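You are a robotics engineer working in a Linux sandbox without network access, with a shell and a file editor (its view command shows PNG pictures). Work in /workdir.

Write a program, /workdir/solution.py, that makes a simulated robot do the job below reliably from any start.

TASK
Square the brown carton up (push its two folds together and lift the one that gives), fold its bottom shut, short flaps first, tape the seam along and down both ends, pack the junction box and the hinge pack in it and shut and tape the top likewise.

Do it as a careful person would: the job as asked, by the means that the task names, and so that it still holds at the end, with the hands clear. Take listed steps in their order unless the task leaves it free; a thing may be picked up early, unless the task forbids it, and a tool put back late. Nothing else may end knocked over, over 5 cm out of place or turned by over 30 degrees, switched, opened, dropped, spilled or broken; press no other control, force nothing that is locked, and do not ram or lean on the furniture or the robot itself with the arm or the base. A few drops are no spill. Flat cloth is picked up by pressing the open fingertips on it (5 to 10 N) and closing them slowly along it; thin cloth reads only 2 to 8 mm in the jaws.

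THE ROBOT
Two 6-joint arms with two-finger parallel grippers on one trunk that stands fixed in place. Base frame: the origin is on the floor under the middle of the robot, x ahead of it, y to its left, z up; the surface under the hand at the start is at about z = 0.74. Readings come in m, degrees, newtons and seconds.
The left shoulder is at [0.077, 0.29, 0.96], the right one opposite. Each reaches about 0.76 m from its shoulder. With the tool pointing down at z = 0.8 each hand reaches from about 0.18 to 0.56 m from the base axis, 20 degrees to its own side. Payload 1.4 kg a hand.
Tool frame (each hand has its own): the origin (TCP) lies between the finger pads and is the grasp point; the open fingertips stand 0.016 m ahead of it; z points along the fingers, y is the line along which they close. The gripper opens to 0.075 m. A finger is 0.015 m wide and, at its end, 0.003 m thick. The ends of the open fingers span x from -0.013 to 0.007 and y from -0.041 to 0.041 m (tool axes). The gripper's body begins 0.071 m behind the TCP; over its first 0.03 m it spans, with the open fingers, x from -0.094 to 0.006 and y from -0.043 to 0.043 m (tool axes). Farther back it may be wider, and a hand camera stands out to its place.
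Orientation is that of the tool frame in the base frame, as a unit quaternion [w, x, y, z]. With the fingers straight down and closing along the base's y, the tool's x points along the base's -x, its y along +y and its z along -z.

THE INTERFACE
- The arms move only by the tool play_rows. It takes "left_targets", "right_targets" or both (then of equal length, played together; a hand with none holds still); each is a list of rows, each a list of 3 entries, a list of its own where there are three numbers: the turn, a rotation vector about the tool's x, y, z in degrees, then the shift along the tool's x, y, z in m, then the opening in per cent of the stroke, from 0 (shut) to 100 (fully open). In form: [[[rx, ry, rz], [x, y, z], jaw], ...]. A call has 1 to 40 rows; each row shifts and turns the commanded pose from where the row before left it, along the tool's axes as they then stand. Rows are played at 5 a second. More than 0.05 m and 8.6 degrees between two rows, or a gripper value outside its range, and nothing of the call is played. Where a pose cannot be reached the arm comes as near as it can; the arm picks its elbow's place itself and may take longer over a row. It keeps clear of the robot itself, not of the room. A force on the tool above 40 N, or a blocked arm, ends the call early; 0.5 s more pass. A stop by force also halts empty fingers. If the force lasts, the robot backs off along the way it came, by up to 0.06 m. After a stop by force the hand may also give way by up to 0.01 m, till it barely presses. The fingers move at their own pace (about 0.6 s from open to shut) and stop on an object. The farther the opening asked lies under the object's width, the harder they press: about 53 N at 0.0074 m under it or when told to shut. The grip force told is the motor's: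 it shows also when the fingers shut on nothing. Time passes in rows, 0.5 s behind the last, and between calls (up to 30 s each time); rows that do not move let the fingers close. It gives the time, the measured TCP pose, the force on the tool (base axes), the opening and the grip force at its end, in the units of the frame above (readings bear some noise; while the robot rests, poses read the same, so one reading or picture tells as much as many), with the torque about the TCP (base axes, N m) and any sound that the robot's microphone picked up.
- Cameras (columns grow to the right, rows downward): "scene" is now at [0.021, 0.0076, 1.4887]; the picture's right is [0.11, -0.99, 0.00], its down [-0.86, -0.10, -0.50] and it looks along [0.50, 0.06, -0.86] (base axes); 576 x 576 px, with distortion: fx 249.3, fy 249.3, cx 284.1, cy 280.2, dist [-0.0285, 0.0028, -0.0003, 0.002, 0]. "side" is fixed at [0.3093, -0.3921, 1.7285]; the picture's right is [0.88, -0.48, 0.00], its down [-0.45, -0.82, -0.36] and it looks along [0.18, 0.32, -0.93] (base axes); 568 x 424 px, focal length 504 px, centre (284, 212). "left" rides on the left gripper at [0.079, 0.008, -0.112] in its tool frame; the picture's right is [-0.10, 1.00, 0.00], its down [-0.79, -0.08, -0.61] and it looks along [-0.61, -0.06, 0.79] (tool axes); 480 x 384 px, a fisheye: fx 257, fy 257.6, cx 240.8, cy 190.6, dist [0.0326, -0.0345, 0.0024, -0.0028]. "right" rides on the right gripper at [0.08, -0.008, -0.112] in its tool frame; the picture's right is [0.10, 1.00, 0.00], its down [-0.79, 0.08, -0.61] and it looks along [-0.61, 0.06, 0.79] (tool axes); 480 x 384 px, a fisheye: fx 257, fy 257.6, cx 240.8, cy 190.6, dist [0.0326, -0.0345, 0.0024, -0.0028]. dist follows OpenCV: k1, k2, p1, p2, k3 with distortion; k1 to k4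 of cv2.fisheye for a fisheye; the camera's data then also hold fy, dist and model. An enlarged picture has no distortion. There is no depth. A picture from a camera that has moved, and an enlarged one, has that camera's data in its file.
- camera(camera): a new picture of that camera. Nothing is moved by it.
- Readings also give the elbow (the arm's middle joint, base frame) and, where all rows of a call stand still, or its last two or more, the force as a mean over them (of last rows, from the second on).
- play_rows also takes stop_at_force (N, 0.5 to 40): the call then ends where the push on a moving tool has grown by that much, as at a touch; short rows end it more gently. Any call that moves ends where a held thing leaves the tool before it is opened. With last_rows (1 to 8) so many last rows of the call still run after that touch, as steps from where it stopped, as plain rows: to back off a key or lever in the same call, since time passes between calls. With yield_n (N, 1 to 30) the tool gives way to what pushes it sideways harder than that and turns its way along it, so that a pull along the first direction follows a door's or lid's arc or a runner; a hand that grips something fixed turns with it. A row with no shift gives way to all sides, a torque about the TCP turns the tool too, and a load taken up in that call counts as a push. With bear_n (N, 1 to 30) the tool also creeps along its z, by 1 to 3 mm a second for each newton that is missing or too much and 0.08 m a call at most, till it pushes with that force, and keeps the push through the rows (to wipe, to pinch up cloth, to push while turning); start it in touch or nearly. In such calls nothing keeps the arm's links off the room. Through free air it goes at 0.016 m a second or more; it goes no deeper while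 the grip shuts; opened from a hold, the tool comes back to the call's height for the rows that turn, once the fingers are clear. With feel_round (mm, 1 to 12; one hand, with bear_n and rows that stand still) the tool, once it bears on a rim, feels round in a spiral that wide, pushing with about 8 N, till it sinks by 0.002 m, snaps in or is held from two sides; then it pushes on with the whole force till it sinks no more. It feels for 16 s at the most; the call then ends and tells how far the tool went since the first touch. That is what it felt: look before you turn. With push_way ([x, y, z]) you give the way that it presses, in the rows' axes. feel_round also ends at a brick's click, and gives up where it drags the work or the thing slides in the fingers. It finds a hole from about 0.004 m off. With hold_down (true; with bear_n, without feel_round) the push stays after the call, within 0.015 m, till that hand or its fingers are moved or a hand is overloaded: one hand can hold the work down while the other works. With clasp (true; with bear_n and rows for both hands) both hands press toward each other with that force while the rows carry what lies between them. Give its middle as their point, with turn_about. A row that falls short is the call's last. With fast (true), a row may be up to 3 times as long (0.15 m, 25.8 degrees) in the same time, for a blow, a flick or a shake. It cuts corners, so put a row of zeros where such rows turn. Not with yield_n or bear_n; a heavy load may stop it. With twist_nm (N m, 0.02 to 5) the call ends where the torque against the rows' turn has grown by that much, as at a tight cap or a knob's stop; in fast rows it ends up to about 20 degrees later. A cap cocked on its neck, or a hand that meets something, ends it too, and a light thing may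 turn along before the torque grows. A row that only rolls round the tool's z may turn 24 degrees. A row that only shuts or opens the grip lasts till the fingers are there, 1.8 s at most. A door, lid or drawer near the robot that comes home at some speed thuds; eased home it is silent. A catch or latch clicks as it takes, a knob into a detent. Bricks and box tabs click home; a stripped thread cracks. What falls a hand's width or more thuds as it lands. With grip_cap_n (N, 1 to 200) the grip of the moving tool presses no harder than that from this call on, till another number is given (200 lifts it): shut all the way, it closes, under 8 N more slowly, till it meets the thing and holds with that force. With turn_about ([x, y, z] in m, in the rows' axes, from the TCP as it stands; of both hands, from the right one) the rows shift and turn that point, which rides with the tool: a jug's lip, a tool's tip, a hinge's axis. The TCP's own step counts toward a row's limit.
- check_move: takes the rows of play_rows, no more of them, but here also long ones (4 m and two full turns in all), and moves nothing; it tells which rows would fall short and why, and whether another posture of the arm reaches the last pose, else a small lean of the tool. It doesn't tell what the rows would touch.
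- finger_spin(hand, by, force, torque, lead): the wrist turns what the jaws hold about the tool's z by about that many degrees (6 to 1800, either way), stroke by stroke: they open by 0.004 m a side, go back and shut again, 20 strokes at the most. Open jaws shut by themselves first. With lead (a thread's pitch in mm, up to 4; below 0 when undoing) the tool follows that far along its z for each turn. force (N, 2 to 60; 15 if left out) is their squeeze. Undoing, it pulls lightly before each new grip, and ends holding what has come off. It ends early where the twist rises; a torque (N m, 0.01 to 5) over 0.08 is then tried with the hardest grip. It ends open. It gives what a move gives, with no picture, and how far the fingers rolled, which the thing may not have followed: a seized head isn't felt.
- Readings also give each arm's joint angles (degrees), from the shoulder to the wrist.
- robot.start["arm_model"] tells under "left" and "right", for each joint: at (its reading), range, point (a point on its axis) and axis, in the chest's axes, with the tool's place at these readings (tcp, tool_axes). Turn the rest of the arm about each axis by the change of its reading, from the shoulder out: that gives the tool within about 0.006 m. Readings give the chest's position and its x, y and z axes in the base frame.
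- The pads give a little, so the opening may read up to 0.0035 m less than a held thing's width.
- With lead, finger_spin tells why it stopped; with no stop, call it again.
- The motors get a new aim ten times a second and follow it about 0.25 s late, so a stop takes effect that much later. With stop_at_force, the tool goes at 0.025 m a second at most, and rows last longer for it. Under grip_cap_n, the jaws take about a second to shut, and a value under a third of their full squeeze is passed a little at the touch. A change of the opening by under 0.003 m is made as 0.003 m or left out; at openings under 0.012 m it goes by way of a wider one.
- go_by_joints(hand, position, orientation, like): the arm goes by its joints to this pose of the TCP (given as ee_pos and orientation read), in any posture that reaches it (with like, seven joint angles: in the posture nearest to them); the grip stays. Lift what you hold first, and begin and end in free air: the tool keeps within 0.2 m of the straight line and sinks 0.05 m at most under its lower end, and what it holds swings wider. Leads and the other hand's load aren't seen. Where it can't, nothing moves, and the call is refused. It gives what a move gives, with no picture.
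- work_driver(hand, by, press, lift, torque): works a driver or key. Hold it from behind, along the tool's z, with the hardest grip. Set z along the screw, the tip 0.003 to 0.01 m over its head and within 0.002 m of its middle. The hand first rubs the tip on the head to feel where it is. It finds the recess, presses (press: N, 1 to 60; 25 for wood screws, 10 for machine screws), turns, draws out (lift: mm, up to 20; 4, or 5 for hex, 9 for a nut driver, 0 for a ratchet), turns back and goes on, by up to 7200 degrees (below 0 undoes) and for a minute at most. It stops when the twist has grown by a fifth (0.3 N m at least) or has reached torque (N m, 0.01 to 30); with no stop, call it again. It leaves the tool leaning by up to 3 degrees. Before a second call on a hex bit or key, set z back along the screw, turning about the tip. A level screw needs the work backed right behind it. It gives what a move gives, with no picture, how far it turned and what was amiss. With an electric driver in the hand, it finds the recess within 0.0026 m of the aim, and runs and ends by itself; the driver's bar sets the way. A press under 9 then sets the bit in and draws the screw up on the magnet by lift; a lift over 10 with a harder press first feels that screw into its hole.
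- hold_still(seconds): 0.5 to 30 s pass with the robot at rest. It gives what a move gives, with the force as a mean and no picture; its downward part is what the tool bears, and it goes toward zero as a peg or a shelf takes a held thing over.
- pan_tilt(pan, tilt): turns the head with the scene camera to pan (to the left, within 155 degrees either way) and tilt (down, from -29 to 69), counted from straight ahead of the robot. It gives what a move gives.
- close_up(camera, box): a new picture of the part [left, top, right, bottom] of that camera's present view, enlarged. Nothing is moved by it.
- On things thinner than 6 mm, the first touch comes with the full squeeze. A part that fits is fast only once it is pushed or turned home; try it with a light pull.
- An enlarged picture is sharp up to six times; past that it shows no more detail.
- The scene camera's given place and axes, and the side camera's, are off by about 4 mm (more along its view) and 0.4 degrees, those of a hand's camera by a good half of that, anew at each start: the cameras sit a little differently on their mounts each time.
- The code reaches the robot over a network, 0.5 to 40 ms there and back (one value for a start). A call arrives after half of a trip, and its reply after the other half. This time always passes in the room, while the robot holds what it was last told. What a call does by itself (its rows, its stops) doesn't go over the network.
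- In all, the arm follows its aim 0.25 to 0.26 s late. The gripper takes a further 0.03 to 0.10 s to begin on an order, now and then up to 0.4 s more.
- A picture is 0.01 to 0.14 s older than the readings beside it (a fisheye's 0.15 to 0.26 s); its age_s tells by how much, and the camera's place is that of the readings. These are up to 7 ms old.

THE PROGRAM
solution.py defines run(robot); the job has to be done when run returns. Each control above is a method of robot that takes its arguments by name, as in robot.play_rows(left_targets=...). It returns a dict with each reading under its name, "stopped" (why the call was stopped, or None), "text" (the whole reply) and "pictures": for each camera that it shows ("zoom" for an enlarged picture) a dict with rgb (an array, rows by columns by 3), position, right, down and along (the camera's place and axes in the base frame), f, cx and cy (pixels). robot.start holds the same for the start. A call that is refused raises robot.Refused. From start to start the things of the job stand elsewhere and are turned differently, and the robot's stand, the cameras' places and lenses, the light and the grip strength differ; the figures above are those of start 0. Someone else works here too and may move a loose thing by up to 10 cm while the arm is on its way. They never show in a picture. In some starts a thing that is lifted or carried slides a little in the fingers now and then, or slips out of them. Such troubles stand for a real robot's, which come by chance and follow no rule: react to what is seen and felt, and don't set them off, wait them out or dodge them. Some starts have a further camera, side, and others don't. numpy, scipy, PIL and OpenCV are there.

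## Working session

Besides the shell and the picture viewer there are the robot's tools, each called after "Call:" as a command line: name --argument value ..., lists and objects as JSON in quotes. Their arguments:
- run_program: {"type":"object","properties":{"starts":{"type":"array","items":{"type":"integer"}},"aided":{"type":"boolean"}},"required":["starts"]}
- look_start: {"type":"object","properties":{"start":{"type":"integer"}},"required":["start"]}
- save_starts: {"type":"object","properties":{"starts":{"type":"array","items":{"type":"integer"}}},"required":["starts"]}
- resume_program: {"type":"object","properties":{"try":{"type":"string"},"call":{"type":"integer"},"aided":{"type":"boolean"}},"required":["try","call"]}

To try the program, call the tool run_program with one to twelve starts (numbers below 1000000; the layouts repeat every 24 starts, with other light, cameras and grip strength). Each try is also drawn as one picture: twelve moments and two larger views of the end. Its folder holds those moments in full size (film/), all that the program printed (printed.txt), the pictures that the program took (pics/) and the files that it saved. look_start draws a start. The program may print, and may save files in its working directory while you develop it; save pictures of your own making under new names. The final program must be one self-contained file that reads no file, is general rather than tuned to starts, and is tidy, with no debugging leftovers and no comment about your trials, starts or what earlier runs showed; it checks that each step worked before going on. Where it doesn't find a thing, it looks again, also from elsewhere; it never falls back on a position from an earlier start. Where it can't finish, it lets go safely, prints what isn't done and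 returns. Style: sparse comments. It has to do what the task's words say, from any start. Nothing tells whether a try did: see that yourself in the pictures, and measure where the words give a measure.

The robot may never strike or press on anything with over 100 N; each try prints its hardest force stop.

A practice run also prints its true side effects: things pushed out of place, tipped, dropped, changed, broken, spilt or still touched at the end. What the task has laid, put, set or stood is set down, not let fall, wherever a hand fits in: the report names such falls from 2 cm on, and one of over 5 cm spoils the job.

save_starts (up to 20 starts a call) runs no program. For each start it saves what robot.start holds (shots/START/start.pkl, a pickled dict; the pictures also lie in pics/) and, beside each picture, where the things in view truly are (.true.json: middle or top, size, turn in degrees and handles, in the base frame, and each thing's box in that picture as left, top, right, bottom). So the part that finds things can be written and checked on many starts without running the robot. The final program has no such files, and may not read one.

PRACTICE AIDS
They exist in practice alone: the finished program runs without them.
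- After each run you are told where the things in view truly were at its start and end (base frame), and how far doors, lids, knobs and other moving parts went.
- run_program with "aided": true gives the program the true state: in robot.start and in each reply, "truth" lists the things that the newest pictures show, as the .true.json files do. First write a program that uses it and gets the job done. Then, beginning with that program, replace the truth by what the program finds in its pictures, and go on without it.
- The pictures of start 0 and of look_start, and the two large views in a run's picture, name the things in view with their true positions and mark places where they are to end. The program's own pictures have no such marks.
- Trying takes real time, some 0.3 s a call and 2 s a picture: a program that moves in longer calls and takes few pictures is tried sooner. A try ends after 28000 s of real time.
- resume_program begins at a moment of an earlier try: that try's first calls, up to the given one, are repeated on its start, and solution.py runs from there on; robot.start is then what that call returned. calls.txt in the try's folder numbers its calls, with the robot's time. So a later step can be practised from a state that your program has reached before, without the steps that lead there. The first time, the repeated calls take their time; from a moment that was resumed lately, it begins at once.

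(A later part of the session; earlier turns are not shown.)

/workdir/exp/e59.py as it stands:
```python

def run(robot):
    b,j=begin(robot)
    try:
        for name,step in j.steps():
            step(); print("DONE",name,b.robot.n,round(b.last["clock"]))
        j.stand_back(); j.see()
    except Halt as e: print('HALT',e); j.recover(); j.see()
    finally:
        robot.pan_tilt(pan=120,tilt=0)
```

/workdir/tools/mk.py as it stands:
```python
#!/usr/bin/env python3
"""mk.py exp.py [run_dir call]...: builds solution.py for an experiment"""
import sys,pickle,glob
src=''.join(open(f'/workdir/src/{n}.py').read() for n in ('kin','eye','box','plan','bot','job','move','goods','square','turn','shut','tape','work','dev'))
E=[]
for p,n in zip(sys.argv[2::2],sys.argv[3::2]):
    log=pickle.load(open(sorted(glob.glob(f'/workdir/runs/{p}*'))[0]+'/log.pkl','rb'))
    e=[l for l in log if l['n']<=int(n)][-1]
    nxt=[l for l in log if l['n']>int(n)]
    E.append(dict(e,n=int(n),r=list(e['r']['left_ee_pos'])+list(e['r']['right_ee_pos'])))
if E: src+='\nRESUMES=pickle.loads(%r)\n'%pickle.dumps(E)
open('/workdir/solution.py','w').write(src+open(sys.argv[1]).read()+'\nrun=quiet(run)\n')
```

View /workdir/runs/145_start187/film.png

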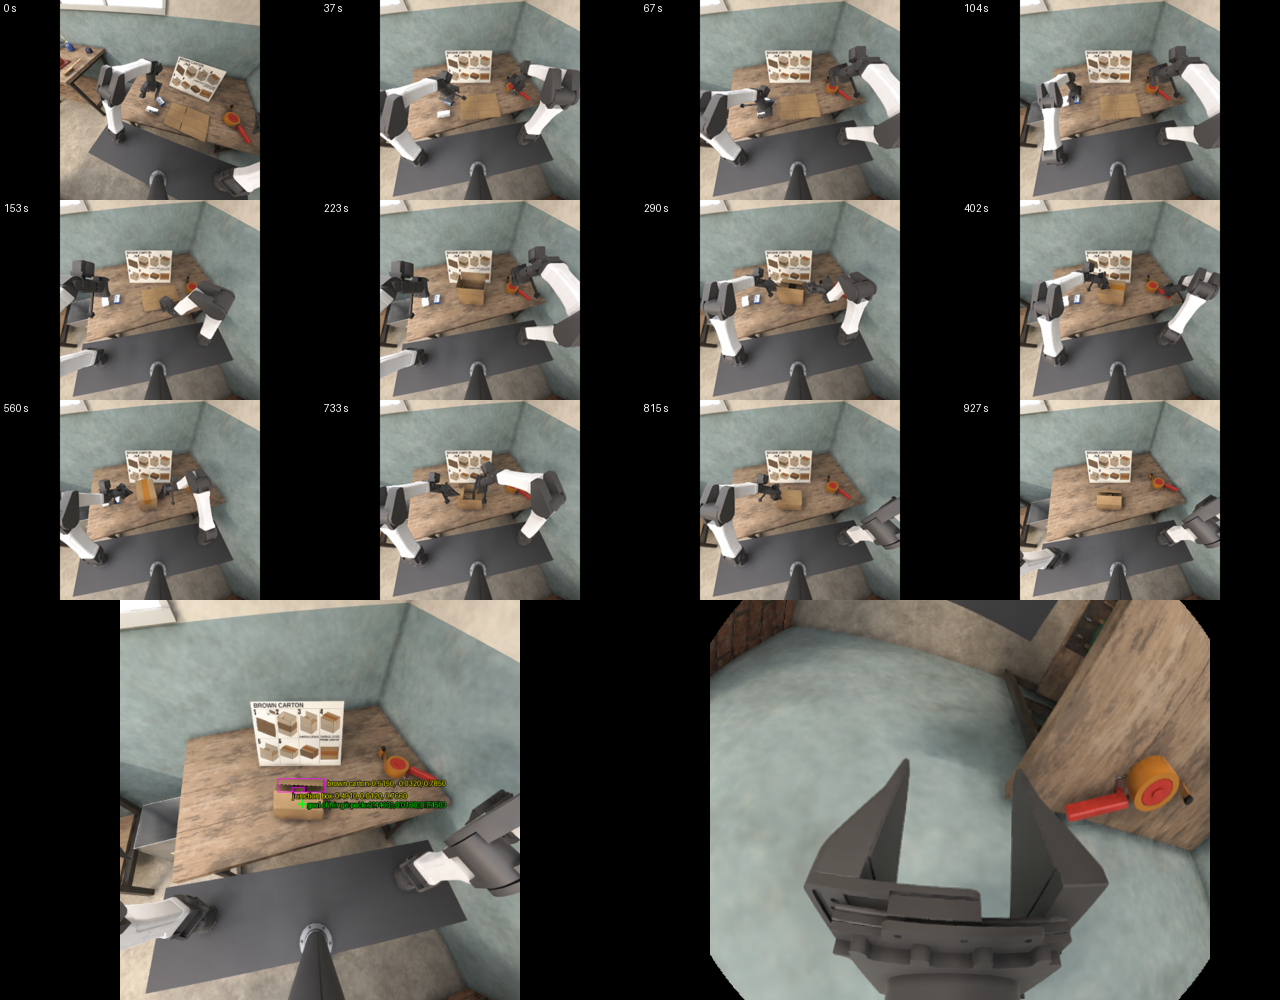

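View /workdir/runs/145_start189/film.png

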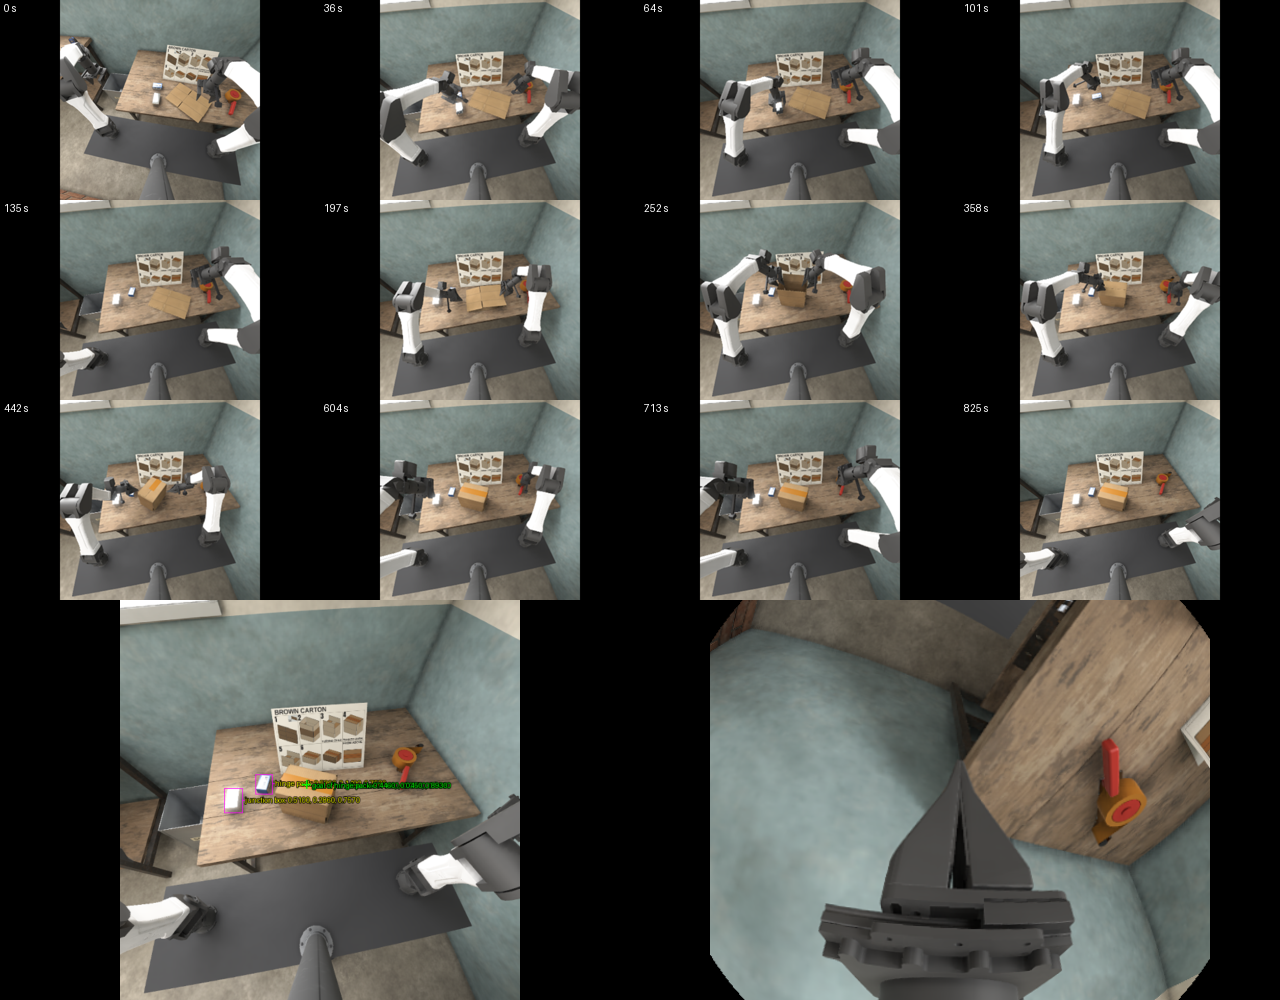

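```bash
cd /workdir && python3 tools/mk.py exp/e59.py; cat src/tape.py; sed -n 120,260p src/dev.py
```

```text
FLEX, GUN_GRIP = 0.09, vec(-0.018, 0, -0.005)
GUN_HULL = np.array([p + corner * half for p, half in GUN_PARTS for corner in CUBE])
GUN_LAYS = (0, 0), (180, 0), (-20, 70), (20, -70)


def reared(t):
    return pose(NOSE, rot(Y, 52 * t)) @ pose(-NOSE)


def gun_way(G):
    """The hand's poses as the gun, loosely held, is reared on its nose, and where the gun then is in the hand."""
    yaw = heading(G[:3, 0])
    level = pose(G[:3, 3], rot(Z, yaw))
    gun = lambda t: level @ reared(t) @ inv(level) @ G
    if G[2, 2] < 0:
        way = [pose(at(gun(t / 2), GUN_GRIP), down(yaw + 180, 27, yaw)) for t in np.linspace(0, 1, 18)]
        return way, inv(way[-1]) @ gun(0.5)
    first = max(range(0, 45, 5), key=lambda lean: min(ik("right", pose(at(G, GUN_GRIP + Z * h), down(yaw, lean)))[1] for h in (0, 0.08)) - lean / 4)
    way = [pose(at(gun(t), GUN_GRIP), down(yaw, first + (75 - first) * t)) for t in np.linspace(0, 1, 18)]
    return way, inv(way[-1]) @ gun(1)


class Taper(Closer):
    """Works the tape gun."""

    H = None

    def take_gun(self):
        bot = self.bot
        self.travel(self.around(*self.carton), right=PARK["right"])
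        G = self.gun()
        self.travel(self.around(*self.carton), dict(right=80), right=shifted(gun_way(G)[0][0], Z * 0.05))
        cam = self.glance("right")
        butt = np.minimum(HANDLE, (-0.01, 1, 1))
        _, x = climb(lambda x: covered(cam, [at(G, butt + (*x, 0))], 2 * cam["red"] - 1) + 1e4 * -x[0], np.zeros(2), 0.008)
        self.astray = G[:3, :2] @ x; print("astray", (x * 1000).round())
        if cv2.mean(cam["red"], cover(cam, [at(G, butt) + self.astray]))[0] < 0.6 or np.linalg.norm(x) > 0.03:
            raise Stopped("the gun has been moved")
        way, H = gun_way(shifted(G, self.astray)); print("gun", ik("right", np.array(way))[1].min().round())
        self.grip_handle(way[0], 15)
        bot.load["right"] = 2.2, ORIGIN
        for part, cap in ((way[:3], 15), (way[3:11], 5.5), (way[11:], 13)):
            bot.play(right=part, grip_cap_n=cap)
        cam = self.glance("right")
        share = cv2.mean(cam["red"], cover(cam, [at(bot.hand("right") @ H, CUBE * (0.012, 0.005, 0.01) + X * 0.035)]))[0]; print("swung", round(share, 2))
        if share < 0.5:
            self.lower_gun(way)
            raise Stopped("the gun has not swung round")
        bot.grip("right", 0, grip_cap_n=200)
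        self.H, bot.load["right"], bot.cargo["right"] = H, (3.3, at(H, GUN_MIDDLE)), at(H, GUN_HULL)
        bot.go("right", shifted(way[-1], Z * 0.025)); gst(bot, "lifted")

    def lay_gun(self):
        way, _ = gun_way(shifted(self.gun_place, self.astray))
        self.carry_gun(shifted(way[-1], Z * 0.025))
        self.bot.go("right", way[-1], speed=0.03, rest=1); gst(self.bot, "nose")
        self.lower_gun(way)
        self.G = self.gun_place

    def tape(self, K):
        """Draws tape from the seam's middle to its right end and down that end."""
        bot, U, V, fix, bias = self.bot, K[:3, 0], K[:3, 2], np.zeros(3), np.zeros(3)
        place = lambda u, h: tip(at(K, (u, HEIGHT + h, 0)) + fix - bias, R, ROLLER) @ inv(self.H)
        for skew in range(-5, 11, 3):
            R = rot(Z, heading(-U) + skew) @ rot(Y, 35) @ rot(X, 90)
            if np.linalg.norm(at(place(0.13, -0.055), hull(0)[0]) - BASE["right"], axis=1).min() > 0.09:  # the hand's camera clears the shoulder
                break
        print("skew", skew)

        def lead(u, h, way=ORIGIN, force=0.0, veer=0.0, left=None):
            roller = at(self.H, ROLLER)
            T = pressing("right", shifted(place(u, h), V * veer), way * force, roller)
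            bot.play(left=left, right=bot.line("right", T, speed=0.06))
            error = at(bot.hand("right") + FLEX * (place(u, h) - T), roller) + bias - at(K, (u, HEIGHT + h, 0))
            seen = self.find_roller(K, u, R[:, 2]) if way[2] and u < 0.09 else None
            if seen is not None:
                news = (seen - at(K, (u, HEIGHT, 0)) - error) * (1, 1, 0) * (0.7 if veer else 1)
                bias[:], error = bias + news, error + news * bool(veer) / 2; print(f"<{news @ U * 1000:.0f},{news @ V * 1000:.0f}>", end="")
            elif way[2] and u < 0 and not veer:
                raise Stopped("the roller is not over the seam")
            fix[:] = np.clip(fix - 0.45 * (error - way * (error @ way)), -0.04, 0.04); gs(bot, error @ K[:3, :3] * 1000)
            return error[2]

        low = self.z + 0.04 - K[2, 3] - HEIGHT
        brink = at(inv(self.bench) @ place(0.165, low) @ self.H, GUN_MIDDLE)[0]
        self.carry_gun(shifted(place(0.165, low), -V * np.clip(0.17 - brink, 0, 0.12))); gst(bot, "beside")
        bot.go("right", place(0.14, 0.04), place(-0.015, 0.04), rest=1); gst(bot, "over")
        lead(-0.01, 0.02)
        lead(-0.01, 0.012, -Z, 2)
        bot.go("right", place(-0.015, 0.018))
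        lead(-0.015, 0.012, -Z, 3, -0.005)
        bias[2] = -np.median([lead(u, 0.012, -Z, 7, -0.01) for u in np.linspace(-0.015, 0.094, 9)])
        lead(0.095, 0.012, -Z)
        lead(0.126, 0.012, left=bot.line("left", pressing("left", self.lid_hold(shifted(K, -Z * bias[2]), 0, u=-0.025), -Z * 19)))
        rips = bot.rips
        for _ in range(3):
            lead(0.126, -0.024)
            lead(0.12, -0.024)
            steps = [(-0.024, force) for force in (0, 1.5, 3, 4.5)] + [(-depth, 5) for depth in (0.018, 0.012, 0.01, 0.02, 0.03, 0.04, 0.048, 0.055)]
            if all(h + lead(0.116, h, -U, force) < -0.001 for h, force in steps) and bot.rips > rips + 1:
                break
            bot.go("right", place(0.13, -0.02), place(0.126, 0.012))
        lead(0.116, -0.056, -U)
        bot.go("right", place(0.135, -0.05), place(0.165, low)); print("tab", bot.rips - rips)
        return bot.rips > rips + 1

    def recover(self):
        for _ in range(3):
            if self.H is not None and self.bot.opening("right") > 0.012:
                with suppress(Stopped):
                    self.bot.go("right", shifted(self.bot.hand("right"), Z * 0.06))
                    self.lay_gun()
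        self.H = None
        super().recover()

    def tape_half(self):
        done = False
        for _ in tries(5, "the tape does not take"):
            self.shut()
            with self.guarded():
                self.take_gun()
                done |= self.tape(self.carton[0])
                self.lay_gun()
                self.lift_off()
            self.see()
            if self.G is not self.gun_place:
                self.restore_gun()
                self.see()
            if self.taped(0.005, 0.09) > 0.85 and done:
                return

    def seal(self):
        self.tape_half()
        self.turn(self.spot, 180, 1.5)
        self.tape_half()

    def lower_gun(self, way):
        bot = self.bot
        self.H, bot.load["right"], bot.cargo["right"] = None, (1.0, ORIGIN), np.zeros((0, 3))
        bot.grip("right", 0, grip_cap_n=20)
        bot.play(right=way[::-1], rest=1); gst(bot, "laid")
        bot.load["right"] = 0.0, TIP
        bot.grip("right", 70, grip_cap_n=200)
        back = way[0] @ pose(-Z * 0.05 * abs(way[0][2, 1]))
        bot.go("right", back, shifted(back, Z * 0.08))

    def find_roller(self, K, u, axle):
        """Where the roller stands on the lid, by its black round end; None if that does not show."""
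        cam = self.zoom(at(K, (u, HEIGHT, 0.01)), 0.2); gd(self, cam, K, u)
        across, along = np.mgrid[-55:56, -45:46]
        lid = at(K, np.dstack([along, 0 * along, across + 12]) / 1000 + (u, HEIGHT, 0))
        radius, quarter = np.hypot(across, along), (along <= 0) & (across >= 0)
        outside, inside = (quarter & (abs(radius - r) < 1.6) for r in (14.5, 10.5))
        match = cv2.filter2D(np.log(sample(cam, lid)[0][..., 0] + 10.0), -1, outside / outside.sum() - inside / inside.sum(), borderType=cv2.BORDER_REPLICATE)
        ray = lid.reshape(-1, 3)[match.argmax()] - cam["position"]; self.match = match.max()
        return cam["position"] + ray * (1 + 0.012 / ray[2]) + axle * 0.0215 if match.max() > 0.45 else None

    def grip_handle(self, T, force, width=0.022):
        self.bot.go("right", T, speed=0.05)
        self.bot.grip("right", 0, grip_cap_n=force); st("handle", "right")
        if not -0.007 < self.bot.opening("right") - width < 0.01:
            raise Stopped("the handle is not in the hand")

    def shift_gun(self, G):
        """Carries the gun toward its place or, if it can only be laid on its back, to where it can be turned over."""
        bot, solids = self.bot, [*self.around(*self.carton, but="gun"), (TRUNK[0], TRUNK[1] + (0.02, 0.05, 0.05))]
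        _, grip, place = max((self.gun_berth(G, *rolls, solids) for rolls in GUN_LAYS), key=lambda one: one[0])
        start, end, H, on_edge = G @ grip, place @ grip, inv(grip), abs(grip[2, 1]); print("shift", _.round(2), grip[:3, 2].round(2), place[:3, 3], heading(place[:3, 0]).round())
        self.travel(self.around(*self.carton), dict(right=80 + 19 * on_edge), right=start @ pose(-Z * 0.055))
        cam = self.glance("right")
        aside = max(np.arange(-0.02, 0.021, 0.002), key=lambda d: covered(cam, [at(G, HANDLE) + d * start[:3, 1]], cam["red"]) - 5e3 * abs(d)); print("aside", round(aside * 1000))
        start = start @ pose(Y * aside)
        self.grip_handle(start, 200, 0.022 + 0.012 * on_edge)
        bot.load["right"], bot.cargo["right"] = (3.3, at(H, GUN_MIDDLE)), at(H, GUN_HULL)
        bot.go("right", shifted(start, Z * 0.025), speed=0.05); gst(bot, "up")
        self.carry_gun(shifted(end, Z * 0.025)); gst(bot, "there")
        self.lower_gun([end, shifted(end, Z * 0.012)])

    def restore_gun(self):
        """Brings a gun that has slipped back to its place, right side up."""
        for _ in tries(9, "the tape gun cannot be put back"):
            self.travel(self.around(*self.carton), right=PARK["right"])
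            G = self.gun(); print("restore", G[:3, 3], Rotation.from_matrix(G[:3, :3]).as_euler("ZYX", True).round())
            if abs(at(G - self.gun_place, GUN_SKIN)).max() < 0.04:
                return
            with self.guarded():
                if G[2, 2] < -0.97 and ease("right", np.array(gun_way(G)[0]), self.around(*self.carton, but="gun")[1:], 0.06).min() > 0.2:
                    self.take_gun()
                    self.lay_gun()
                else:
                    self.shift_gun(G)

    def carry_gun(self, T):
        """Moves the gun low over the bench."""
        bot, path = self.bot, self.route("right", T, self.around(*self.carton, but="gun")[1:], 0)
        bot.play(right=[shifted(P, Z * max(0, self.z + 0.016 - at(P, bot.cargo["right"])[:, 2].min())) for P in path], rest=1)

    def gun_berth(self, G, roll, twist, solids):
        """The best grip on the handle and place for laying the gun down at this roll, the hand rolled by twist, and their score."""
        posture, spots, turns = resting([0, 0, 0, 0, roll], 0), grid(self.z)[120:440:24, 40:560:32].reshape(-1, 3), range(0, 360, 20)
        places = np.array([pose(p, rot(Z, turn)) for p in spots for turn in turns]) @ posture
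        if roll < 90:
            places[0] = pose((*self.gun_place[:2, 3], self.z), self.gun_place[:3, :3]) @ posture
            worth = 1 - abs(twist) / 400 - np.linalg.norm(places - places[0], axis=(1, 2)) / (1 + abs(twist) / 20)
        else:
            worth = np.min([ease("right", places @ inv(posture) @ T, solids[1:], 0.06) for T in gun_way(posture)[0][::17]], 0).clip(max=0.7)
        points = carried(places, GUN_HULL)
        x, y, _ = np.moveaxis(at(inv(self.bench), points), -1, 0)
        worth += 20 * np.min([x - 0.02, y + 1.1, distance(points, solids[1:]) - 0.03, 0 * x], (0, 2)) - np.linalg.norm(places - G, axis=(1, 2)) / 10
        holds = [pose(X * along, rot(X, twist - roll)) @ pose(Z * (0.003 if twist else -0.003)) for along in (0.025, 0)]
        grips = np.array([hold @ pose(R=down(flip, lean)) for hold in holds for flip in (0, 180) for lean in range(-30, 61, 10)])
        head = [(pose(p), vec(*half)) for p, half in GUN_PARTS[1:]]
        serve = lambda P: np.min([room(grips, head, 0.06), *(ease("right", shifted(P, Z * h) @ grips, solids, 0.06) for h in (0, 0.05))], 0)
        best = (np.argsort(-worth.reshape(len(spots), -1), 0)[:12 if twist else 4] * len(turns) + np.arange(len(turns))).ravel()
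        score = 3 * np.minimum([serve(places[n]) for n in best], serve(G).clip(max=0.5)) + worth[best, None] + grips[:, 0, 3]
        n, grip = np.unravel_index(score.argmax(), score.shape); print("berth", roll, score.max().round(2), serve(G)[grip].round(2), serve(places[best[n]])[grip].round(2), best[n], grip)
        return score.max(), grips[grip], places[best[n]]


WALLS = ("front", "right", "back", "left")


def cartontruth(b):
    T = b.truth
    th = [T[n]["now"] if n != "back wall" else 180 - T[n]["now"] for n in ("left wall", "right wall", "back wall") if n in b.fresh] or [getattr(b, "th", 2 if "left wall" not in T else T["left wall"]["now"])]
    b.th = th = th[0]
    names = ["brown carton"] + [w + " wall" for w in WALLS[1:]] + [w + e for e in (" bottom flap", " top flap") for w in WALLS]
    flaps = vec(*[T[n]["now"] if n in T else 0 for n in names[4:]])
    A, B = [], []
    for n, (P, half) in zip(names, boards(th, flaps)):
        if n in b.fresh:
            A.append(P[:3, 3]); B.append(T[n]["centre"])
            if "pivot" in T[n] and "flap" in n:
                A.append(at(P, Y * FLAP / 2 * (1 if "bottom" in n else -1))); B.append(T[n]["pivot"])
    if "inside" in b.fresh:
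        A.append(vec(-arc(SHORT / 2, th)[0], -0.0397, 0)); B.append(T["inside"]["top"])
    c = T.get("brown carton") or T["inside"]
    K = T.get("K")
    if K is None:
        K = pose(T["inside"]["top"], rot(Z, c["yaw"])) @ pose(Y * 0.0397)
    if len(A) > 1:
        A, B = np.array(A), np.array(B)
        K = nudged(K, least_squares(lambda d: np.r_[(at(nudged(K, d), A) - B).ravel(), d * 0.002], np.zeros(6)).x)
    T["K"] = K
    return K, th, flaps


class Aided(Work):
    flipped, hybrid = False, False

    def zoom(self, point, size):
        close = self.robot.close_up
        def spy(**k):
            r = close(**k); self.bot.note(r); return r
        self.robot.close_up = spy
        try: return Work.zoom(self, point, size)
        finally: del self.robot.close_up

    def look(self, point, size):
        global CAM
        CAM = Work.look(self, point, size)
        return CAM

    def see(self, *beliefs):
        beliefs = beliefs or [self.carton]
        K, a, f = Work.see(self, *beliefs)
        if not self.bot.truth:
            print(f"[{self.robot.n}] see", K[:2, 3].round(3), round(heading(K[:3, 0])), round(a), f[4:].round()); return K, a, f
        T, th, g = self.truly()
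        pickle.dump(dict(cam={k: v for k, v in CAM.items() if k not in ("shade", "pale", *TINTS)}, wood=self.wood, leaflet=self.leaflet, z=self.z, beliefs=beliefs, truth=(T, th, g), fresh=self.bot.fresh), open(f"see{self.robot.n:03}.pkl", "wb"))
        print(re.sub(" +", " ", f"[{self.robot.n}] see {K[:2, 3].round(3)} {heading(K[:3, 0]):.0f} err {((K - T)[:3, 3] * 1000).round().astype(int)} {np.degrees(logm(K[:3, :3] @ T[:3, :3].T)).round().astype(int)} a {a:.0f}/{th:.0f} f {f[4:].round().astype(int)}/{g[4:].round().astype(int)}"))
        if self.hybrid:
            self.carton = K, a, g
        return self.carton

    def truly(self):
        K, a, f = cartontruth(self.bot)
        alike = [(K, a, f), (K @ pose(R=rot(Z, 180)), 180 - a, f[[4, 7, 6, 5, 0, 3, 2, 1]])]
        alike += [(K @ pose((0, 0, arc(SHORT, a)[1] - SHORT), rot(Y, 180)), a, f[[2, 3, 0, 1, 6, 7, 4, 5]]) for K, a, f in alike]
        return max(alike, key=lambda c: (c[0][:3, :3] * self.carton[0][:3, :3]).sum())


def begin(robot):
    if "RESUMES" in globals():
        globals()["RESUME"] = min(RESUMES, key=lambda e: np.linalg.norm(np.r_[robot.start["left_ee_pos"], robot.start["right_ee_pos"]] - e["r"]))
    b = Dev(robot)
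    j = Aided(b)
    b.job = j
    if "RESUME" in globals():
        vars(j).update(RESUME["job"])
    def st(tag, *sides):
        if not b.truth: return print(f"[{b.robot.n}] {tag}", *[f"{b.opening(h) * 1000:.1f}" for h in sides])
        K, th, f = cartontruth(b)
        I = lambda v: ",".join(str(int(round(x))) for x in np.ravel(v))
        now = np.r_[K[:3, 3] * 1000, Rotation.from_matrix(K[:3, :3]).as_euler('ZYX', True), th]
        s = f"{b.robot.n} {tag}"
        if abs(now - getattr(b, "k0", 999)).max() > 2.5: s += f" K{I(now[:3])} ypr{I(now[3:6])} a{I(th)}"; b.k0 = now
        if abs(f - getattr(b, "f0", 999)).max() > 2.5: s += " f" + I(f); b.f0 = f
        for h in sides:
            s += f" {h[0].upper()}{I(at(inv(K) @ b.hand(h), TIP) * 1000)} F{I(b.force(h))} o{b.opening(h) * 1000:.0f}"
        print(s)
    def snap(size=0.45, cam="side", P=None):
        b.zoom(cam if cam != "side" or "side" in robot.start["pictures"] else "scene", cartontruth(b)[0][:3, 3] if P is None else P, size)
    def gh(j):
        if not b.truth: return
        cams = [j.look(at(b.hand("right") @ j.H, GUN_MIDDLE), 0.45), j.glance("right")]
        D = inv(b.hand("right") @ j.H) @ guntruth(b)
        pickle.dump(dict(cams=[{k: v for k, v in c.items() if k not in ("shade", *TINTS)} for c in cams], woods=[j.wood, j.eyes["right"][1]], hand=b.hand("right"), H=j.H, G=guntruth(b), K=j.carton, T=j.truly()), open(f"gun{b.robot.n:04}.pkl", "wb"))
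        print("inhand", ((at(D, ROLLER) - ROLLER) * 1000).round(), np.degrees(logm(D[:3, :3])).round())
    def gt(name, s=None, pad=None):
        if name not in b.truth: return
        t = b.truth[name]; I = lambda v: ",".join(str(int(round(x))) for x in np.ravel(v))
        print(b.robot.n, name, I(vec(*t["centre"]) * 1000) if s else I(at(inv(j.truly()[0]), t["centre"]) * 1000), t["yaw"], t["tilt"], *(["pad", I((at(b.hand(s), pad) - t["centre"]) * 1000), "F", I(b.force(s))] if s else []), "" if name in b.fresh else "stale")
    globals().update(st=st, snap=snap, gt=gt, gh=gh)
    return b, j
GROL = vec(0.2345, -0.0335, 0)


def GR(h, a):
    x = vec(np.cos(np.radians(a)), 0, -np.sin(np.radians(a))); y = vec(-x[2], 0, x[0])
    return rot(Z, h) @ np.column_stack([x, y, np.cross(x, y)])


def gst(b, tag):
    if not b.truth: return print(b.robot.n, tag)
    G = guntruth(b); K, th, f = cartontruth(b)
    K = b.job.truly()[0]; I = lambda v: " ".join(str(int(round(x))) for x in np.ravel(v))
    print(b.robot.n, tag, "K", I(K[:2, 3] * 1000), I(heading(K[:3, 0])), "roller", I((at(inv(K) @ G, GROL) - Y * HEIGHT) * 1000), "hat", I([np.degrees(np.arctan2(G[0, 2], -G[1, 2])), np.degrees(np.arctan2(-G[2, 0], G[2, 1])), b.truth["red tape gun"]["tilt"]]), "F", I(b.force("right")),
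          "" if "red tape gun" in b.fresh else "STALE")



def gs(b, e):
    if not b.truth: return
    G = guntruth(b); K = b.job.truly()[0]; I = lambda v: " ".join(str(int(round(x))) for x in np.ravel(v))
    print("(" + I((at(inv(K) @ G, GROL) - Y * HEIGHT) * 1000), "|", I(e) + ")", end="")



def bare(c):
    return {k: v for k, v in c.items() if k not in ("shade", *TINTS)}


def gv(j, cam, G, x):
    if j.bot.truth: pickle.dump(dict(cam=bare(cam), wood=j.eyes["right"][1], G=G, x=x), open(f"butt{j.robot.n:04}.pkl", "wb"))


def gd(j, cam, K, u):
    if j.bot.truth: pickle.dump(dict(cam=bare(cam), wood=j.wood, K=K, u=u, true=at(inv(j.truly()[0]) @ guntruth(j.bot), ROLLER) - Y * HEIGHT), open(f"roll{j.robot.n:04}.pkl", "wb"))
```

Call:
run_program --starts '[187,189]' --aided true

```text
start 187: the program ran to its end; ended at 1322 s after 746 calls; force stops 0; side effects: none; picture: runs/146_start187/film.png
truly, at the start (base frame, m): brown carton middle [0.398, -0.022, 0.739], turned -95.0 degrees; junction box middle [0.356, 0.209, 0.758], turned -91.0 degrees; brown carton inside top [0.359, -0.019, 0.811], turned -95.0 degrees; hinge pack middle [0.478, 0.175, 0.754], turned 53.0 degrees; red tape gun middle [0.489, -0.459, 0.766], turned 30.0 degrees; brown carton left bottom flap middle [0.323, 0.014, 0.746], turned to 0.0 degrees (shut 90.0, open 0.0); brown carton left wall middle [0.401, 0.008, 0.746], turned to 2.0 degrees (shut 90.0, open 0.0); brown carton left top flap middle [0.478, 0.002, 0.746], turned to 0.0 degrees (shut 90.0, open 0.0); brown carton front bottom flap middle [0.317, -0.016, 0.739], turned to 0.0 degrees (shut 90.0, open 0.0); brown carton front top flap middle [0.479, -0.029, 0.739], turned to 0.0 degrees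 (shut 90.0, open 0.0); brown carton right wall middle [0.385, -0.192, 0.742], turned to 2.0 degrees (shut 90.0, open 0.0); brown carton right bottom flap middle [0.308, -0.186, 0.742], turned to -0.0 degrees (shut 90.0, open 0.0); brown carton right top flap middle [0.462, -0.198, 0.742], turned to -0.0 degrees (shut 90.0, open 0.0); brown carton back wall middle [0.387, -0.162, 0.748], turned to 178.0 degrees (shut 90.0, open 0.0); brown carton back bottom flap middle [0.306, -0.155, 0.748], turned to 0.0 degrees (shut 90.0, open 0.0); brown carton back top flap middle [0.468, -0.168, 0.748], turned to 0.0 degrees (shut 90.0, open 0.0)
truly, at the end (base frame, m): brown carton middle [0.421, -0.011, 0.785], turned 65.0 degrees; junction box middle [0.438, -0.057, 0.765], turned 63.0 degrees; brown carton inside top [0.486, -0.041, 0.745], turned 65.0 degrees; hinge pack middle [0.504, -0.096, 0.762], turned 69.0 degrees
truly, parts that move: brown carton left bottom flap turns from 90 (shut) to 0 (open) degrees: 0 at the start, 0 to 97.5 on the way, 89.7 at the end; brown carton left wall turns from 90 (shut) to 0 (open) degrees: 2 at the start, 2 to 135 on the way, 89.4 at the end; brown carton left top flap turns from 90 (shut) to 0 (open) degrees: 0 at the start, -3.2 to 97.3 on the way, 90 at the end; brown carton front bottom flap turns from 90 (shut) to 0 (open) degrees: 0 at the start, -0.5 to 90.4 on the way, 90 at the end; brown carton front top flap turns from 90 (shut) to 0 (open) degrees: 0 at the start, -4.5 to 90.4 on the way, 90.3 at the end; brown carton right wall turns from 90 (shut) to 0 (open) degrees: 2 at the start, 2 to 135 on the way, 89.4 at the end; brown carton right bottom flap turns from 90 (shut) to 0 (open) degrees: -0 at the start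, -0.1 to 153 on the way, 89.7 at the end; brown carton right top flap turns from 90 (shut) to 0 (open) degrees: -0 at the start, -0 to 152.5 on the way, 90.1 at the end

start 189: the program ran to its end; ended at 786 s after 457 calls; force stops 0; side effects: none; picture: runs/146_start189/film.png
truly, at the start (base frame, m): brown carton middle [0.468, -0.126, 0.738], turned -122.0 degrees; junction box middle [0.389, 0.088, 0.757], turned 1.0 degrees; brown carton inside top [0.434, -0.105, 0.81], turned -122.0 degrees; hinge pack middle [0.529, 0.103, 0.753], turned 95.0 degrees; brown carton back bottom flap middle [0.324, -0.201, 0.747], turned to 0.0 degrees (shut 90.0, open 0.0); brown carton right bottom flap middle [0.312, -0.229, 0.741], turned to -0.0 degrees (shut 90.0, open 0.0); brown carton back wall middle [0.393, -0.244, 0.747], turned to 178.0 degrees (shut 90.0, open 0.0); brown carton back top flap middle [0.462, -0.287, 0.747], turned to 0.0 degrees (shut 90.0, open 0.0); brown carton front bottom flap middle [0.399, -0.082, 0.738], turned to 0.0 degrees (shut 90.0, open 0.0); brown carton left bottom flap middle [0.418, -0.059, 0.745], turned to 0.0 degrees (shut 90.0, open 0.0); brown carton left wall middle [0.484, -0.1, 0.745], turned to 2.0 degrees (shut 90.0, open 0.0); brown carton front top flap middle [0.537, -0.169, 0.738], turned to 0.0 degrees (shut 90.0, open 0.0); brown carton left top flap middle [0.549, -0.141, 0.745], turned to 0.0 degrees (shut 90.0, open 0.0); leaflet middle [0.721, -0.146, 0.869], turned -93.0 degrees; red tape gun middle [0.495, -0.563, 0.765], turned -24.0 degrees
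truly, at the end (base frame, m): brown carton middle [0.449, -0.232, 0.853], turned 30.0 degrees; junction box middle [0.508, 0.298, 0.757], turned 0.0 degrees; brown carton inside top [0.413, -0.17, 0.893], turned 30.0 degrees; hinge pack middle [0.579, 0.172, 0.753], turned 166.0 degrees; brown carton left bottom flap middle [0.359, -0.203, 0.895], turned to 89.9 degrees (shut 90.0, open 0.0); brown carton front bottom flap middle [0.431, -0.201, 0.898], turned to 90.3 degrees (shut 90.0, open 0.0); brown carton left wall middle [0.327, -0.219, 0.853], turned to 87.2 degrees (shut 90.0, open 0.0); brown carton back bottom flap middle [0.4, -0.135, 0.898], turned to 90.3 degrees (shut 90.0, open 0.0); brown carton right bottom flap middle [0.472, -0.133, 0.894], turned to 90.6 degrees (shut 90.0, open 0.0); brown carton back wall middle [0.382, -0.104, 0.853], turned to 92.8 degrees (shut 90.0, open 0.0); brown carton left top flap middle [0.327, -0.219, 0.776], turned to -1.1 degrees (shut 90.0, open 0.0); brown carton front top flap middle [0.448, -0.231, 0.772], turned to 0.5 degrees (shut 90.0, open 0.0); brown carton right wall middle [0.503, -0.117, 0.853], turned to 87.2 degrees (shut 90.0, open 0.0); brown carton back top flap middle [0.382, -0.105, 0.772], turned to 0.3 degrees (shut 90.0, open 0.0); red tape gun middle [0.528, -0.537, 0.765], turned -21.0 degrees
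truly, parts that move: brown carton back bottom flap turns from 90 (shut) to 0 (open) degrees: 0 at the start, -31.9 to 90.4 on the way, 90.3 at the end; brown carton right bottom flap turns from 90 (shut) to 0 (open) degrees: -0 at the start, -0 to 153.8 on the way, 90.6 at the end; brown carton back wall turns from 90 (shut) to 0 (open) degrees: 178 at the start, 45 to 178 on the way, 92.8 at the end; brown carton back top flap turns from 90 (shut) to 0 (open) degrees: 0 at the start, -2.8 to 2.6 on the way, 0.3 at the end; brown carton front bottom flap turns from 90 (shut) to 0 (open) degrees: 0 at the start, -0.6 to 90.4 on the way, 90.3 at the end; brown carton left bottom flap turns from 90 (shut) to 0 (open) degrees: 0 at the start, 0 to 104.5 on the way, 89.9 at the end; brown carton left wall turns from 90 (shut) to 0 (open) degrees: 2 at the start, 2 to 135 on the way, 87.2 at the end; brown carton front top flap turns from 90 (shut) to 0 (open) degrees: 0 at the start, -1.3 to 4 on the way, 0.5 at the end
```

```bash
cd /workdir && for n in 187 189; do echo == $n; grep -E "DONE|HALT|!!|restore|berth|shift|aside|handle|astray|swung|^gun|laid| up | there " runs/146_start$n/out.txt | sed 's/([-0-9 |]*)//g; s/<[-0-9,]*>//g' | cut -c1-170 | awk '/!! stopped/{p=1} p' | head -95; done
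```

```text
== 187
!! stopped stopped in row 5 (left hand): the held thing left the tool; the commanded pose is now the measured one
!! recover stopped in row 5 (left hand): 
DONE square the carton 126 222
astray [ 1. -6.]
gun 26.0
197 handle R472,110,57 F0,1,2 o22
!! stopped stopped in row 7 (right hand): the held thing left the tool; the commanded pose is now the measured one
!! recover stopped in row 7 (right hand):
!! moved tape gun
restore [ 0.4459 -0.6054  0.7664] [50.  0.  0.]
berth 0 2.47 0.77 0.77 0 5
berth 180 -11.08 -3.84 0.21 2270 4
berth -20 -15.23 -5.34 -1.67 0 9
berth 20 -2.31 -1.03 -0.7 0 2
shift 2.47 [ 0.34  0.   -0.94] [ 0.413  -0.5173  0.7664] 29.0
the right forearm leant on something, up to 47 N !! stopped stopped in row 15 (right hand): the arm was blocked; the commanded pose is now the measured one
!! recover stopped in row 15 (right hand)
the right forearm leant on something, up to 14 N !! stopped stopped in row 5 (right hand): the arm was blocked; the commanded pose is now the measured one
restore [ 0.446  -0.6054  0.7664] [49.  0.  0.]
berth 0 2.48 0.77 0.77 0 5
berth 180 -11.07 -3.84 0.21 2270 4
berth -20 -15.21 -5.33 -1.67 0 9
berth 20 -2.3 -1.03 -0.7 0 2
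shift 2.48 [ 0.34  0.   -0.94] [ 0.413  -0.5173  0.7664] 29.0
aside -2
227 handle f52,90,53,87,1,1,0,-1 R513,110,129 F-3,2,3 o22
228 up K 486 -55 -106 roller 343 -119 -248 hat 60 11 1 F 0 0 -6 
229 there K 486 -55 -106 roller 319 -122 -244 hat 65 35 1 F 3 -2 -5 
231 laid K 486 -55 -106 roller 321 -137 -250 hat 53 23 1 F 0 -1 -1 
restore [ 0.4137 -0.5182  0.7664] [30.  0.  0.]
astray [ 1. -6.]
gun 26.0
249 handle R472,111,59 F0,1,2 o22
swung 1.0
302 laid K 487 -55 -107 roller 326 -138 -264 hat 40 11 1 F -4 1 3 
astray [ 1. -4.]
gun 26.0
328 handle R-495,110,-21 F0,0,2 o22
swung 1.0
381 laid K 504 -44 -102 roller 360 -137 -228 hat 40 11 1 F -5 1 3 
DONE shut and tape the bottom 386 659
DONE turn the carton over 419 740
!! stopped stopped in row 3 (left hand): the held thing left the tool; the commanded pose is now the measured one
!! recover stopped in row 3 (left hand): 
!! recover the thing has been moved
DONE pack the goods 492 881
!! again carton 0.79429734
!! again carton 0.8230214
!! again carton 0.803852
astray [-1. -3.]
gun 26.0
574 handle R485,-42,-97 F0,0,1 o22
!! stopped stopped in row 1 (right hand): the held thing left the tool; the commanded pose is now the measured one
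!! recover stopped in row 1 (right hand):
restore [ 0.4254 -0.525   0.7664] [29.  0.  0.]
astray [-1. -3.]
gun 26.0
601 handle R487,-39,-96 F0,1,2 o22
swung 1.0
654 laid K 479 -40 -108 roller 329 -69 -287 hat 40 11 1 F -4 2 4 
!! att right 0.37
!! route left 4.8 -1
!! route right 3.8 -1
astray [-1. -2.]
gun 26.0
685 handle R-476,-39,137 F0,0,2 o22
swung 1.0
738 laid K 486 -40 -115 roller 299 -68 -312 hat 40 11 1 F -4 2 5 
DONE shut and tape the top 743 1315
== 189
!! stopped stopped in row 6 (right hand): the held thing left the tool; the commanded pose is now the measured one
!! recover stopped in row 6 (right hand):
restore [ 0.3908 -0.5691  0.7638] [-19.   0.   0.]
astray [ 0. -0.]
gun 40.0
208 handle R513,112,79 F0,0,2 o22
swung 1.0
261 laid K 462 -51 -108 roller 552 -138 -331 hat -13 11 1 F -4 1 4 
astray [2. 0.]
gun 47.0
295 handle R-495,112,-164 F0,0,2 o22
swung 1.0
right hand out of reach, approached as far as the arm can: row 1 (row 1: the arm would meet the robot's body; short by 0.024 m and 2.0 degrees) !! stopped {'right': "row 
!! recover out of reach
352 laid K 448 -33 -113 roller 477 -135 -421 hat -3 18 4 F -4 1 0 
DONE shut and tape the bottom 360 588
!! route right 2.5 -1
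!! route right 4.0 -2
!! route right 5.0 -1
!! route right 5.2 -1
!! route right 5.2 -1
!! moved carton
!! route right 5.2 -1
!! moved carton
!! route right 5.2 -1
!! moved carton
!! route right 5.1 -1
!! moved carton
!! route right 4.9 -1
!! moved carton
!! route right 4.4 0
!! moved carton
!! route right 4.2 1
!! moved carton
!! route right 4.1 0
!! moved carton
!! route right 4.9 -2
!! moved carton
!! moved carton
HALT the carton does not turn
```

```bash
cd /workdir && awk '/^295 handle/{p=1} p' runs/146_start189/out.txt | cut -c1-700 | head -50; cat src/move.py
```

```text
295 handle R-495,112,-164 F0,0,2 o22
swung 1.0
301 lifted K 448 -33 -113 roller 533 -98 -446 hat 68 91 48 F 0 0 -5 
skew -5
302 beside K 448 -33 -113 roller 175 -130 -105 hat 57 36 89 F 2 -1 -5 
303 over K 448 -33 -113 roller -2 22 -8 hat 60 37 89 F -2 -1 -7 
(-5 13 -12 | 1 -8 2)<2,-15>(-5 12 -15 | 0 0 -2)*rip <1,0>(-12 12 -6 | 0 1 -8)<2,0>(-11 12 -6 | -1 0 -8)<-1,-0>(-1 10 -1 | -4 2 -4)*rip <0,-0>(13 11 3 | -3 1 1)*rip <-1,-0>(25 11 7 | -3 1 4)*rip <-0,0>(40 12 6 | -2 0 4)*rip <-0,0>(55 12 4 | 0 0 3)<-0,-1>(69 11 2 | 1 -1 2)*rip <-0,-0>(84 12 -2 | 2 -1 -1)*rip (101 11 -2 | 4 -3 -1)(102 15 -4 | 4 -1 -1)(136 6 -5 | 8 -9 -3)(129 -22 5 | 0 0 7)(119 -18 0 | -3 2 5)(118 -18 -5 | -1 2 -1)(116 -19 -2 | -2 2 1)(118 -21 -1 | -2 1 1)*rip (118 -21 -1 | -3 1 1)(117 -22 2 | -3 -5 4)*rip (117 -16 4 | -3 -4 5)(118 -15 2 | -3 -5 4)(118 -16 0 | -3 4 1)*rip (118 -27 -2 | -3 3 -1)(116 -38 -2 | -3 1 -2)*rip (118 -47 -2 | -3 1 -2)(117 -55 -2 | -3 0 -1)(120 -55 -7 | 0
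right hand out of reach, approached as far as the arm can: row 1 (row 1: the arm would meet the robot's body; short by 0.024 m and 2.0 degrees) !! stopped {'right': "row 1 (row 1: the arm would meet the robot's body; short by 0.024 m and 2.0 degrees)"}
!! recover out of reach
350 nose K 448 -33 -113 roller 483 -117 -441 hat 64 84 49 F 1 0 -2 
352 laid K 448 -33 -113 roller 477 -135 -421 hat -3 18 4 F -4 1 0 
[360] see [ 0.449 -0.033] -114 err [ 1 0 -1] [0 0 0] a 93/93 f [90 90 90 90]/[90 90 90 91]
taped 1.0
DONE shut and tape the bottom 360 588
361 ready L116,-19,88 F-2,0,1 o75 R-110,-58,-69 F-3,1,-1 o75
362 clamped K450,-41,853 ypr65,0,-90 a87 L79,-25,54 F-3,2,1 o75 R-57,-64,-19 F5,-1,0 o75
363 moved K453,-39,853 ypr63,0,-90 a87 L133,-18,45 F-4,0,1 o75 R-27,-71,57 F4,1,0 o75
364 centred -150 [0.445  0.02   0.7348] L207,-18,53 F-5,-1,0 o75 R-98,-55,43 F3,0,0 o75
[365] see [ 0.454 -0.039] -117 err [ 1 0 -1] [0 0 0] a 93/93 f [90 90 90 90]/[90 90 90 91]
366 ready L118,-19,85 F-2,1,0 o75 R-106,-58,-68 F4,0,0 o75
367 clamped K453,-46,853 ypr62,0,-90 a87 L78,-23,53 F-3,2,0 o75 R-60,-65,-19 F5,0,0 o75
368 moved L137,-17,52 F-4,0,0 o75 R-23,-70,63 F4,0,0 o75
369 centred -150 [0.445  0.02   0.7348] L210,-17,63 F-5,0,0 o75 R-92,-55,43 F3,2,1 o75
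[370] see [ 0.454 -0.046] -118 err [ 1 0 -1] [0 0 0] a 94/93 f [90 90 90 90]/[90 90 90 91]
!! route right 2.5 -1
371 ready L112,-15,90 F-3,1,-1 o75 R-109,-57,-68 F5,-1,0 o75
372 clamped K454,-55,853 ypr61,0,-90 a87 L77,-22,57 F-3,2,1 o75 R-58,-63,-19 F4,0,0 o75
373 moved L144,-18,59 F-5,-1,0 o75 R-15,-70,65 F2,1,0 o75
374 centred -150 [0.445  0.02   0.7348] L218,-17,71 F-5,-3,0 o75 R-86,-54,47 F3,1,-1 o75
[375] see [ 0.454 -0.055] -119 err [ 1 -1 -1] [0 0 0] a 94/93 f [90 90 90 90]/[90 90 90 91]
!! route right 4.0 -2
376 ready L115,-15,93 F-3,1,0 o75 R-109,-55,-70 F4,0,-1 o75
377 clamped K454,-66,853 ypr59,0,-90 a87 L76,-21,58 F-3,2,0 o75 R-57,-62,-17 F4,0,0 o75
378 moved L151,-19,70 F-4,0,0 o75 R-8,-70,72 F2,1,0 o75
379 centred -150 [0.445  0.02   0.7348] L226,-16,85 F-5,-2,0 o75 R-78,-56,51 F2,2,0 o75
[380] see [ 0.455 -0.067] -121 err [ 1 -1 -1] [0 0 0] a 94/93 f [90 90 90 90]/[90 90 90 91]
!! route right 5.0 -1
381 ready L113,-15,93 F3,-1,-1 o75 R-107,-53,-66 F-3,1,0 o75
382 clamped K454,-76,853 ypr58,0,-90 a87 L76,-23,58 F-2,2,0 o75 R-58,-63,-18 F3,0,-1 o75
383 moved L159,-18,77 F-5,-1,0 o75 R0,-72,77 F1,0,2 o75
384 centred -150 [0.445  0.02   0.7348] L232,-16,94 F-5,-2,-1 o75 R-72,-55,56 F2,1,-1 o75
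[385] see [ 0.453 -0.079] -122 err [-1 -2 -1] [0 0 0] a 96/93 f [90 90 90 90]/[90 90 90 91]
!! route right 5.2 -1
386 ready L109,-15,94 F4,-1,-1 o75 R-114,-52,-67 F-3,2,0 o75
387 clamped K454,-88,853 ypr57,0,-90 a87 L75,-22,59 F-4,3,-1 o75 R-59,-60,-17 F4,-1,0 o75
388 moved L165,-19,90 F-4,-1,0 o75 R7,-71,85 F-2,-1,-1 o75
389 centred -150 [0.445  0.02   0.7348] L236,-16,106 F-4,-1,0 o75 R-60,-53,60 F2,1,0 o75
[390] see [ 0.453 -0.091] -124 err [-1 -3 -1] [0 0 0] a 96/93 f [90 90 90 90]/[90 90 90 91]
!! route right 5.2 -1
391 ready L109,-15,95 F2,-1,0 o75 R-113,-49,-66 F-3,2,0 o75


REST = {s: pose((0.36, k * 0.27 - 0.05, 1.03), down(-k * 15, 35)) for s, k in SIGN.items()}
TRUNK = pose(Z * 0.7), vec(0.155, 0.33, 0.22)


def tries(count, trouble):
    """Counts the tries at a step and halts the job when they are used up."""
    yield from range(count)
    raise Halt(trouble)


class Mover(Job):
    """Moves the hands clear of what is known to stand on the bench."""

    knocks = 0

    def fixtures(self):
        return [self.leaflet] + [(self.G @ pose(p), vec(*half)) for p, half in GUN_PARTS]

    def around(self, *carton, but=None):
        solids = [(pose((0.5, 0, self.z - 0.1)), vec(1, 1, 0.1)), TRUNK, *self.fixtures()[:1 if but == "gun" else None]]
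        solids += [solid for name, solid in self.things.items() if name != but]
        if carton:
            K, angle, flaps = carton
            solids += [(K @ P, half) for n, (P, half) in enumerate(boards(angle, flaps)) if n - 4 != but]
        return solids

    def route(self, side, B, solids, jaw):
        """Of a few ways to B, the one least likely to touch anything or to run a joint into its limit."""
        bot = self.bot
        A, openings = bot.cmd[side], (bot.opening(side), max(jaw * 0.00075, bot.opening(side) * bool(len(bot.cargo[side]))))
        best = np.inf, None
        clear = lambda T, up, back: shifted(T @ pose(-Z * back), Z * up)
        lifts = (0, 0.05), (0.06, 0), (0.06, 0.05), (0.13, 0), (0.1, 0.09)
        ways = [[]] + [[clear(T, *lift) for T in ends] for lift in lifts for ends in ((A,), (B,), (A, B))]
        ways += [[*way[:1], REST[side], *way[1:]] for way in ways[::3]]
        for way in ways:
            path = [A]
            for T in way + [B]:
                path += bot.swing(side, T, path[-1])
            risk = 0.03 * len(path)
            if risk < best[0]:
                fine = np.linspace(path[:-1], path[1:], 3, endpoint=False).reshape(-1, 4, 4)
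                gap = np.min([clearance(side, fine, solids, opening, bot.cargo[side]) for opening in openings], 0)
                risk += np.exp(-gap / 0.008).sum() + 0.1 * np.maximum(4 - ik(side, np.array(path))[1], 0).sum()
                best = min(best, (risk, path[1:], gap.min()), key=lambda found: found[0])
        if best[0] > 4 or best[2] < 0: print("!! route", side, round(best[0], 1), round(best[2] * 1000))
        return best[1]

    def travel(self, solids, jaws=None, **goals):
        self.bot.play(**{s: self.route(s, T, solids, (jaws or {}).get(s, self.bot.jaw[s])) for s, T in goals.items()}, jaws=jaws, rest=1)

    def stand_back(self):
        self.travel(self.around(*self.carton), **PARK)

    def rest(self):
        self.travel(self.around(*self.carton), **REST)

    def recover(self):
        """Lets go of the card and draws both hands back."""
        bot = self.bot
        for s in SIDES:
            with suppress(Stopped):
                bot.load[s], bot.cargo[s] = (0.0, TIP), np.zeros((0, 3))
                bot.go(s, bot.hand(s))
                if not bot.jaw[s] and bot.opening(s) > 0.001:
                    bot.grip(s, min(100, bot.opening(s) / 0.00075 + 25))
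                bot.go(s, shifted(bot.hand(s) @ pose(-Z * 0.025), Z * 0.035), speed=0.06)
        with suppress(Stopped):
            self.rest()

    @contextmanager
    def guarded(self):
        try:
            yield
        except Stopped as why:
            print("!! recover", str(why)[:30])
            self.knocks += bool(re.search("blocked|limit", str(why)))
            if self.knocks > 3:
                raise Halt("the arm keeps meeting something") from why
            self.recover()
```

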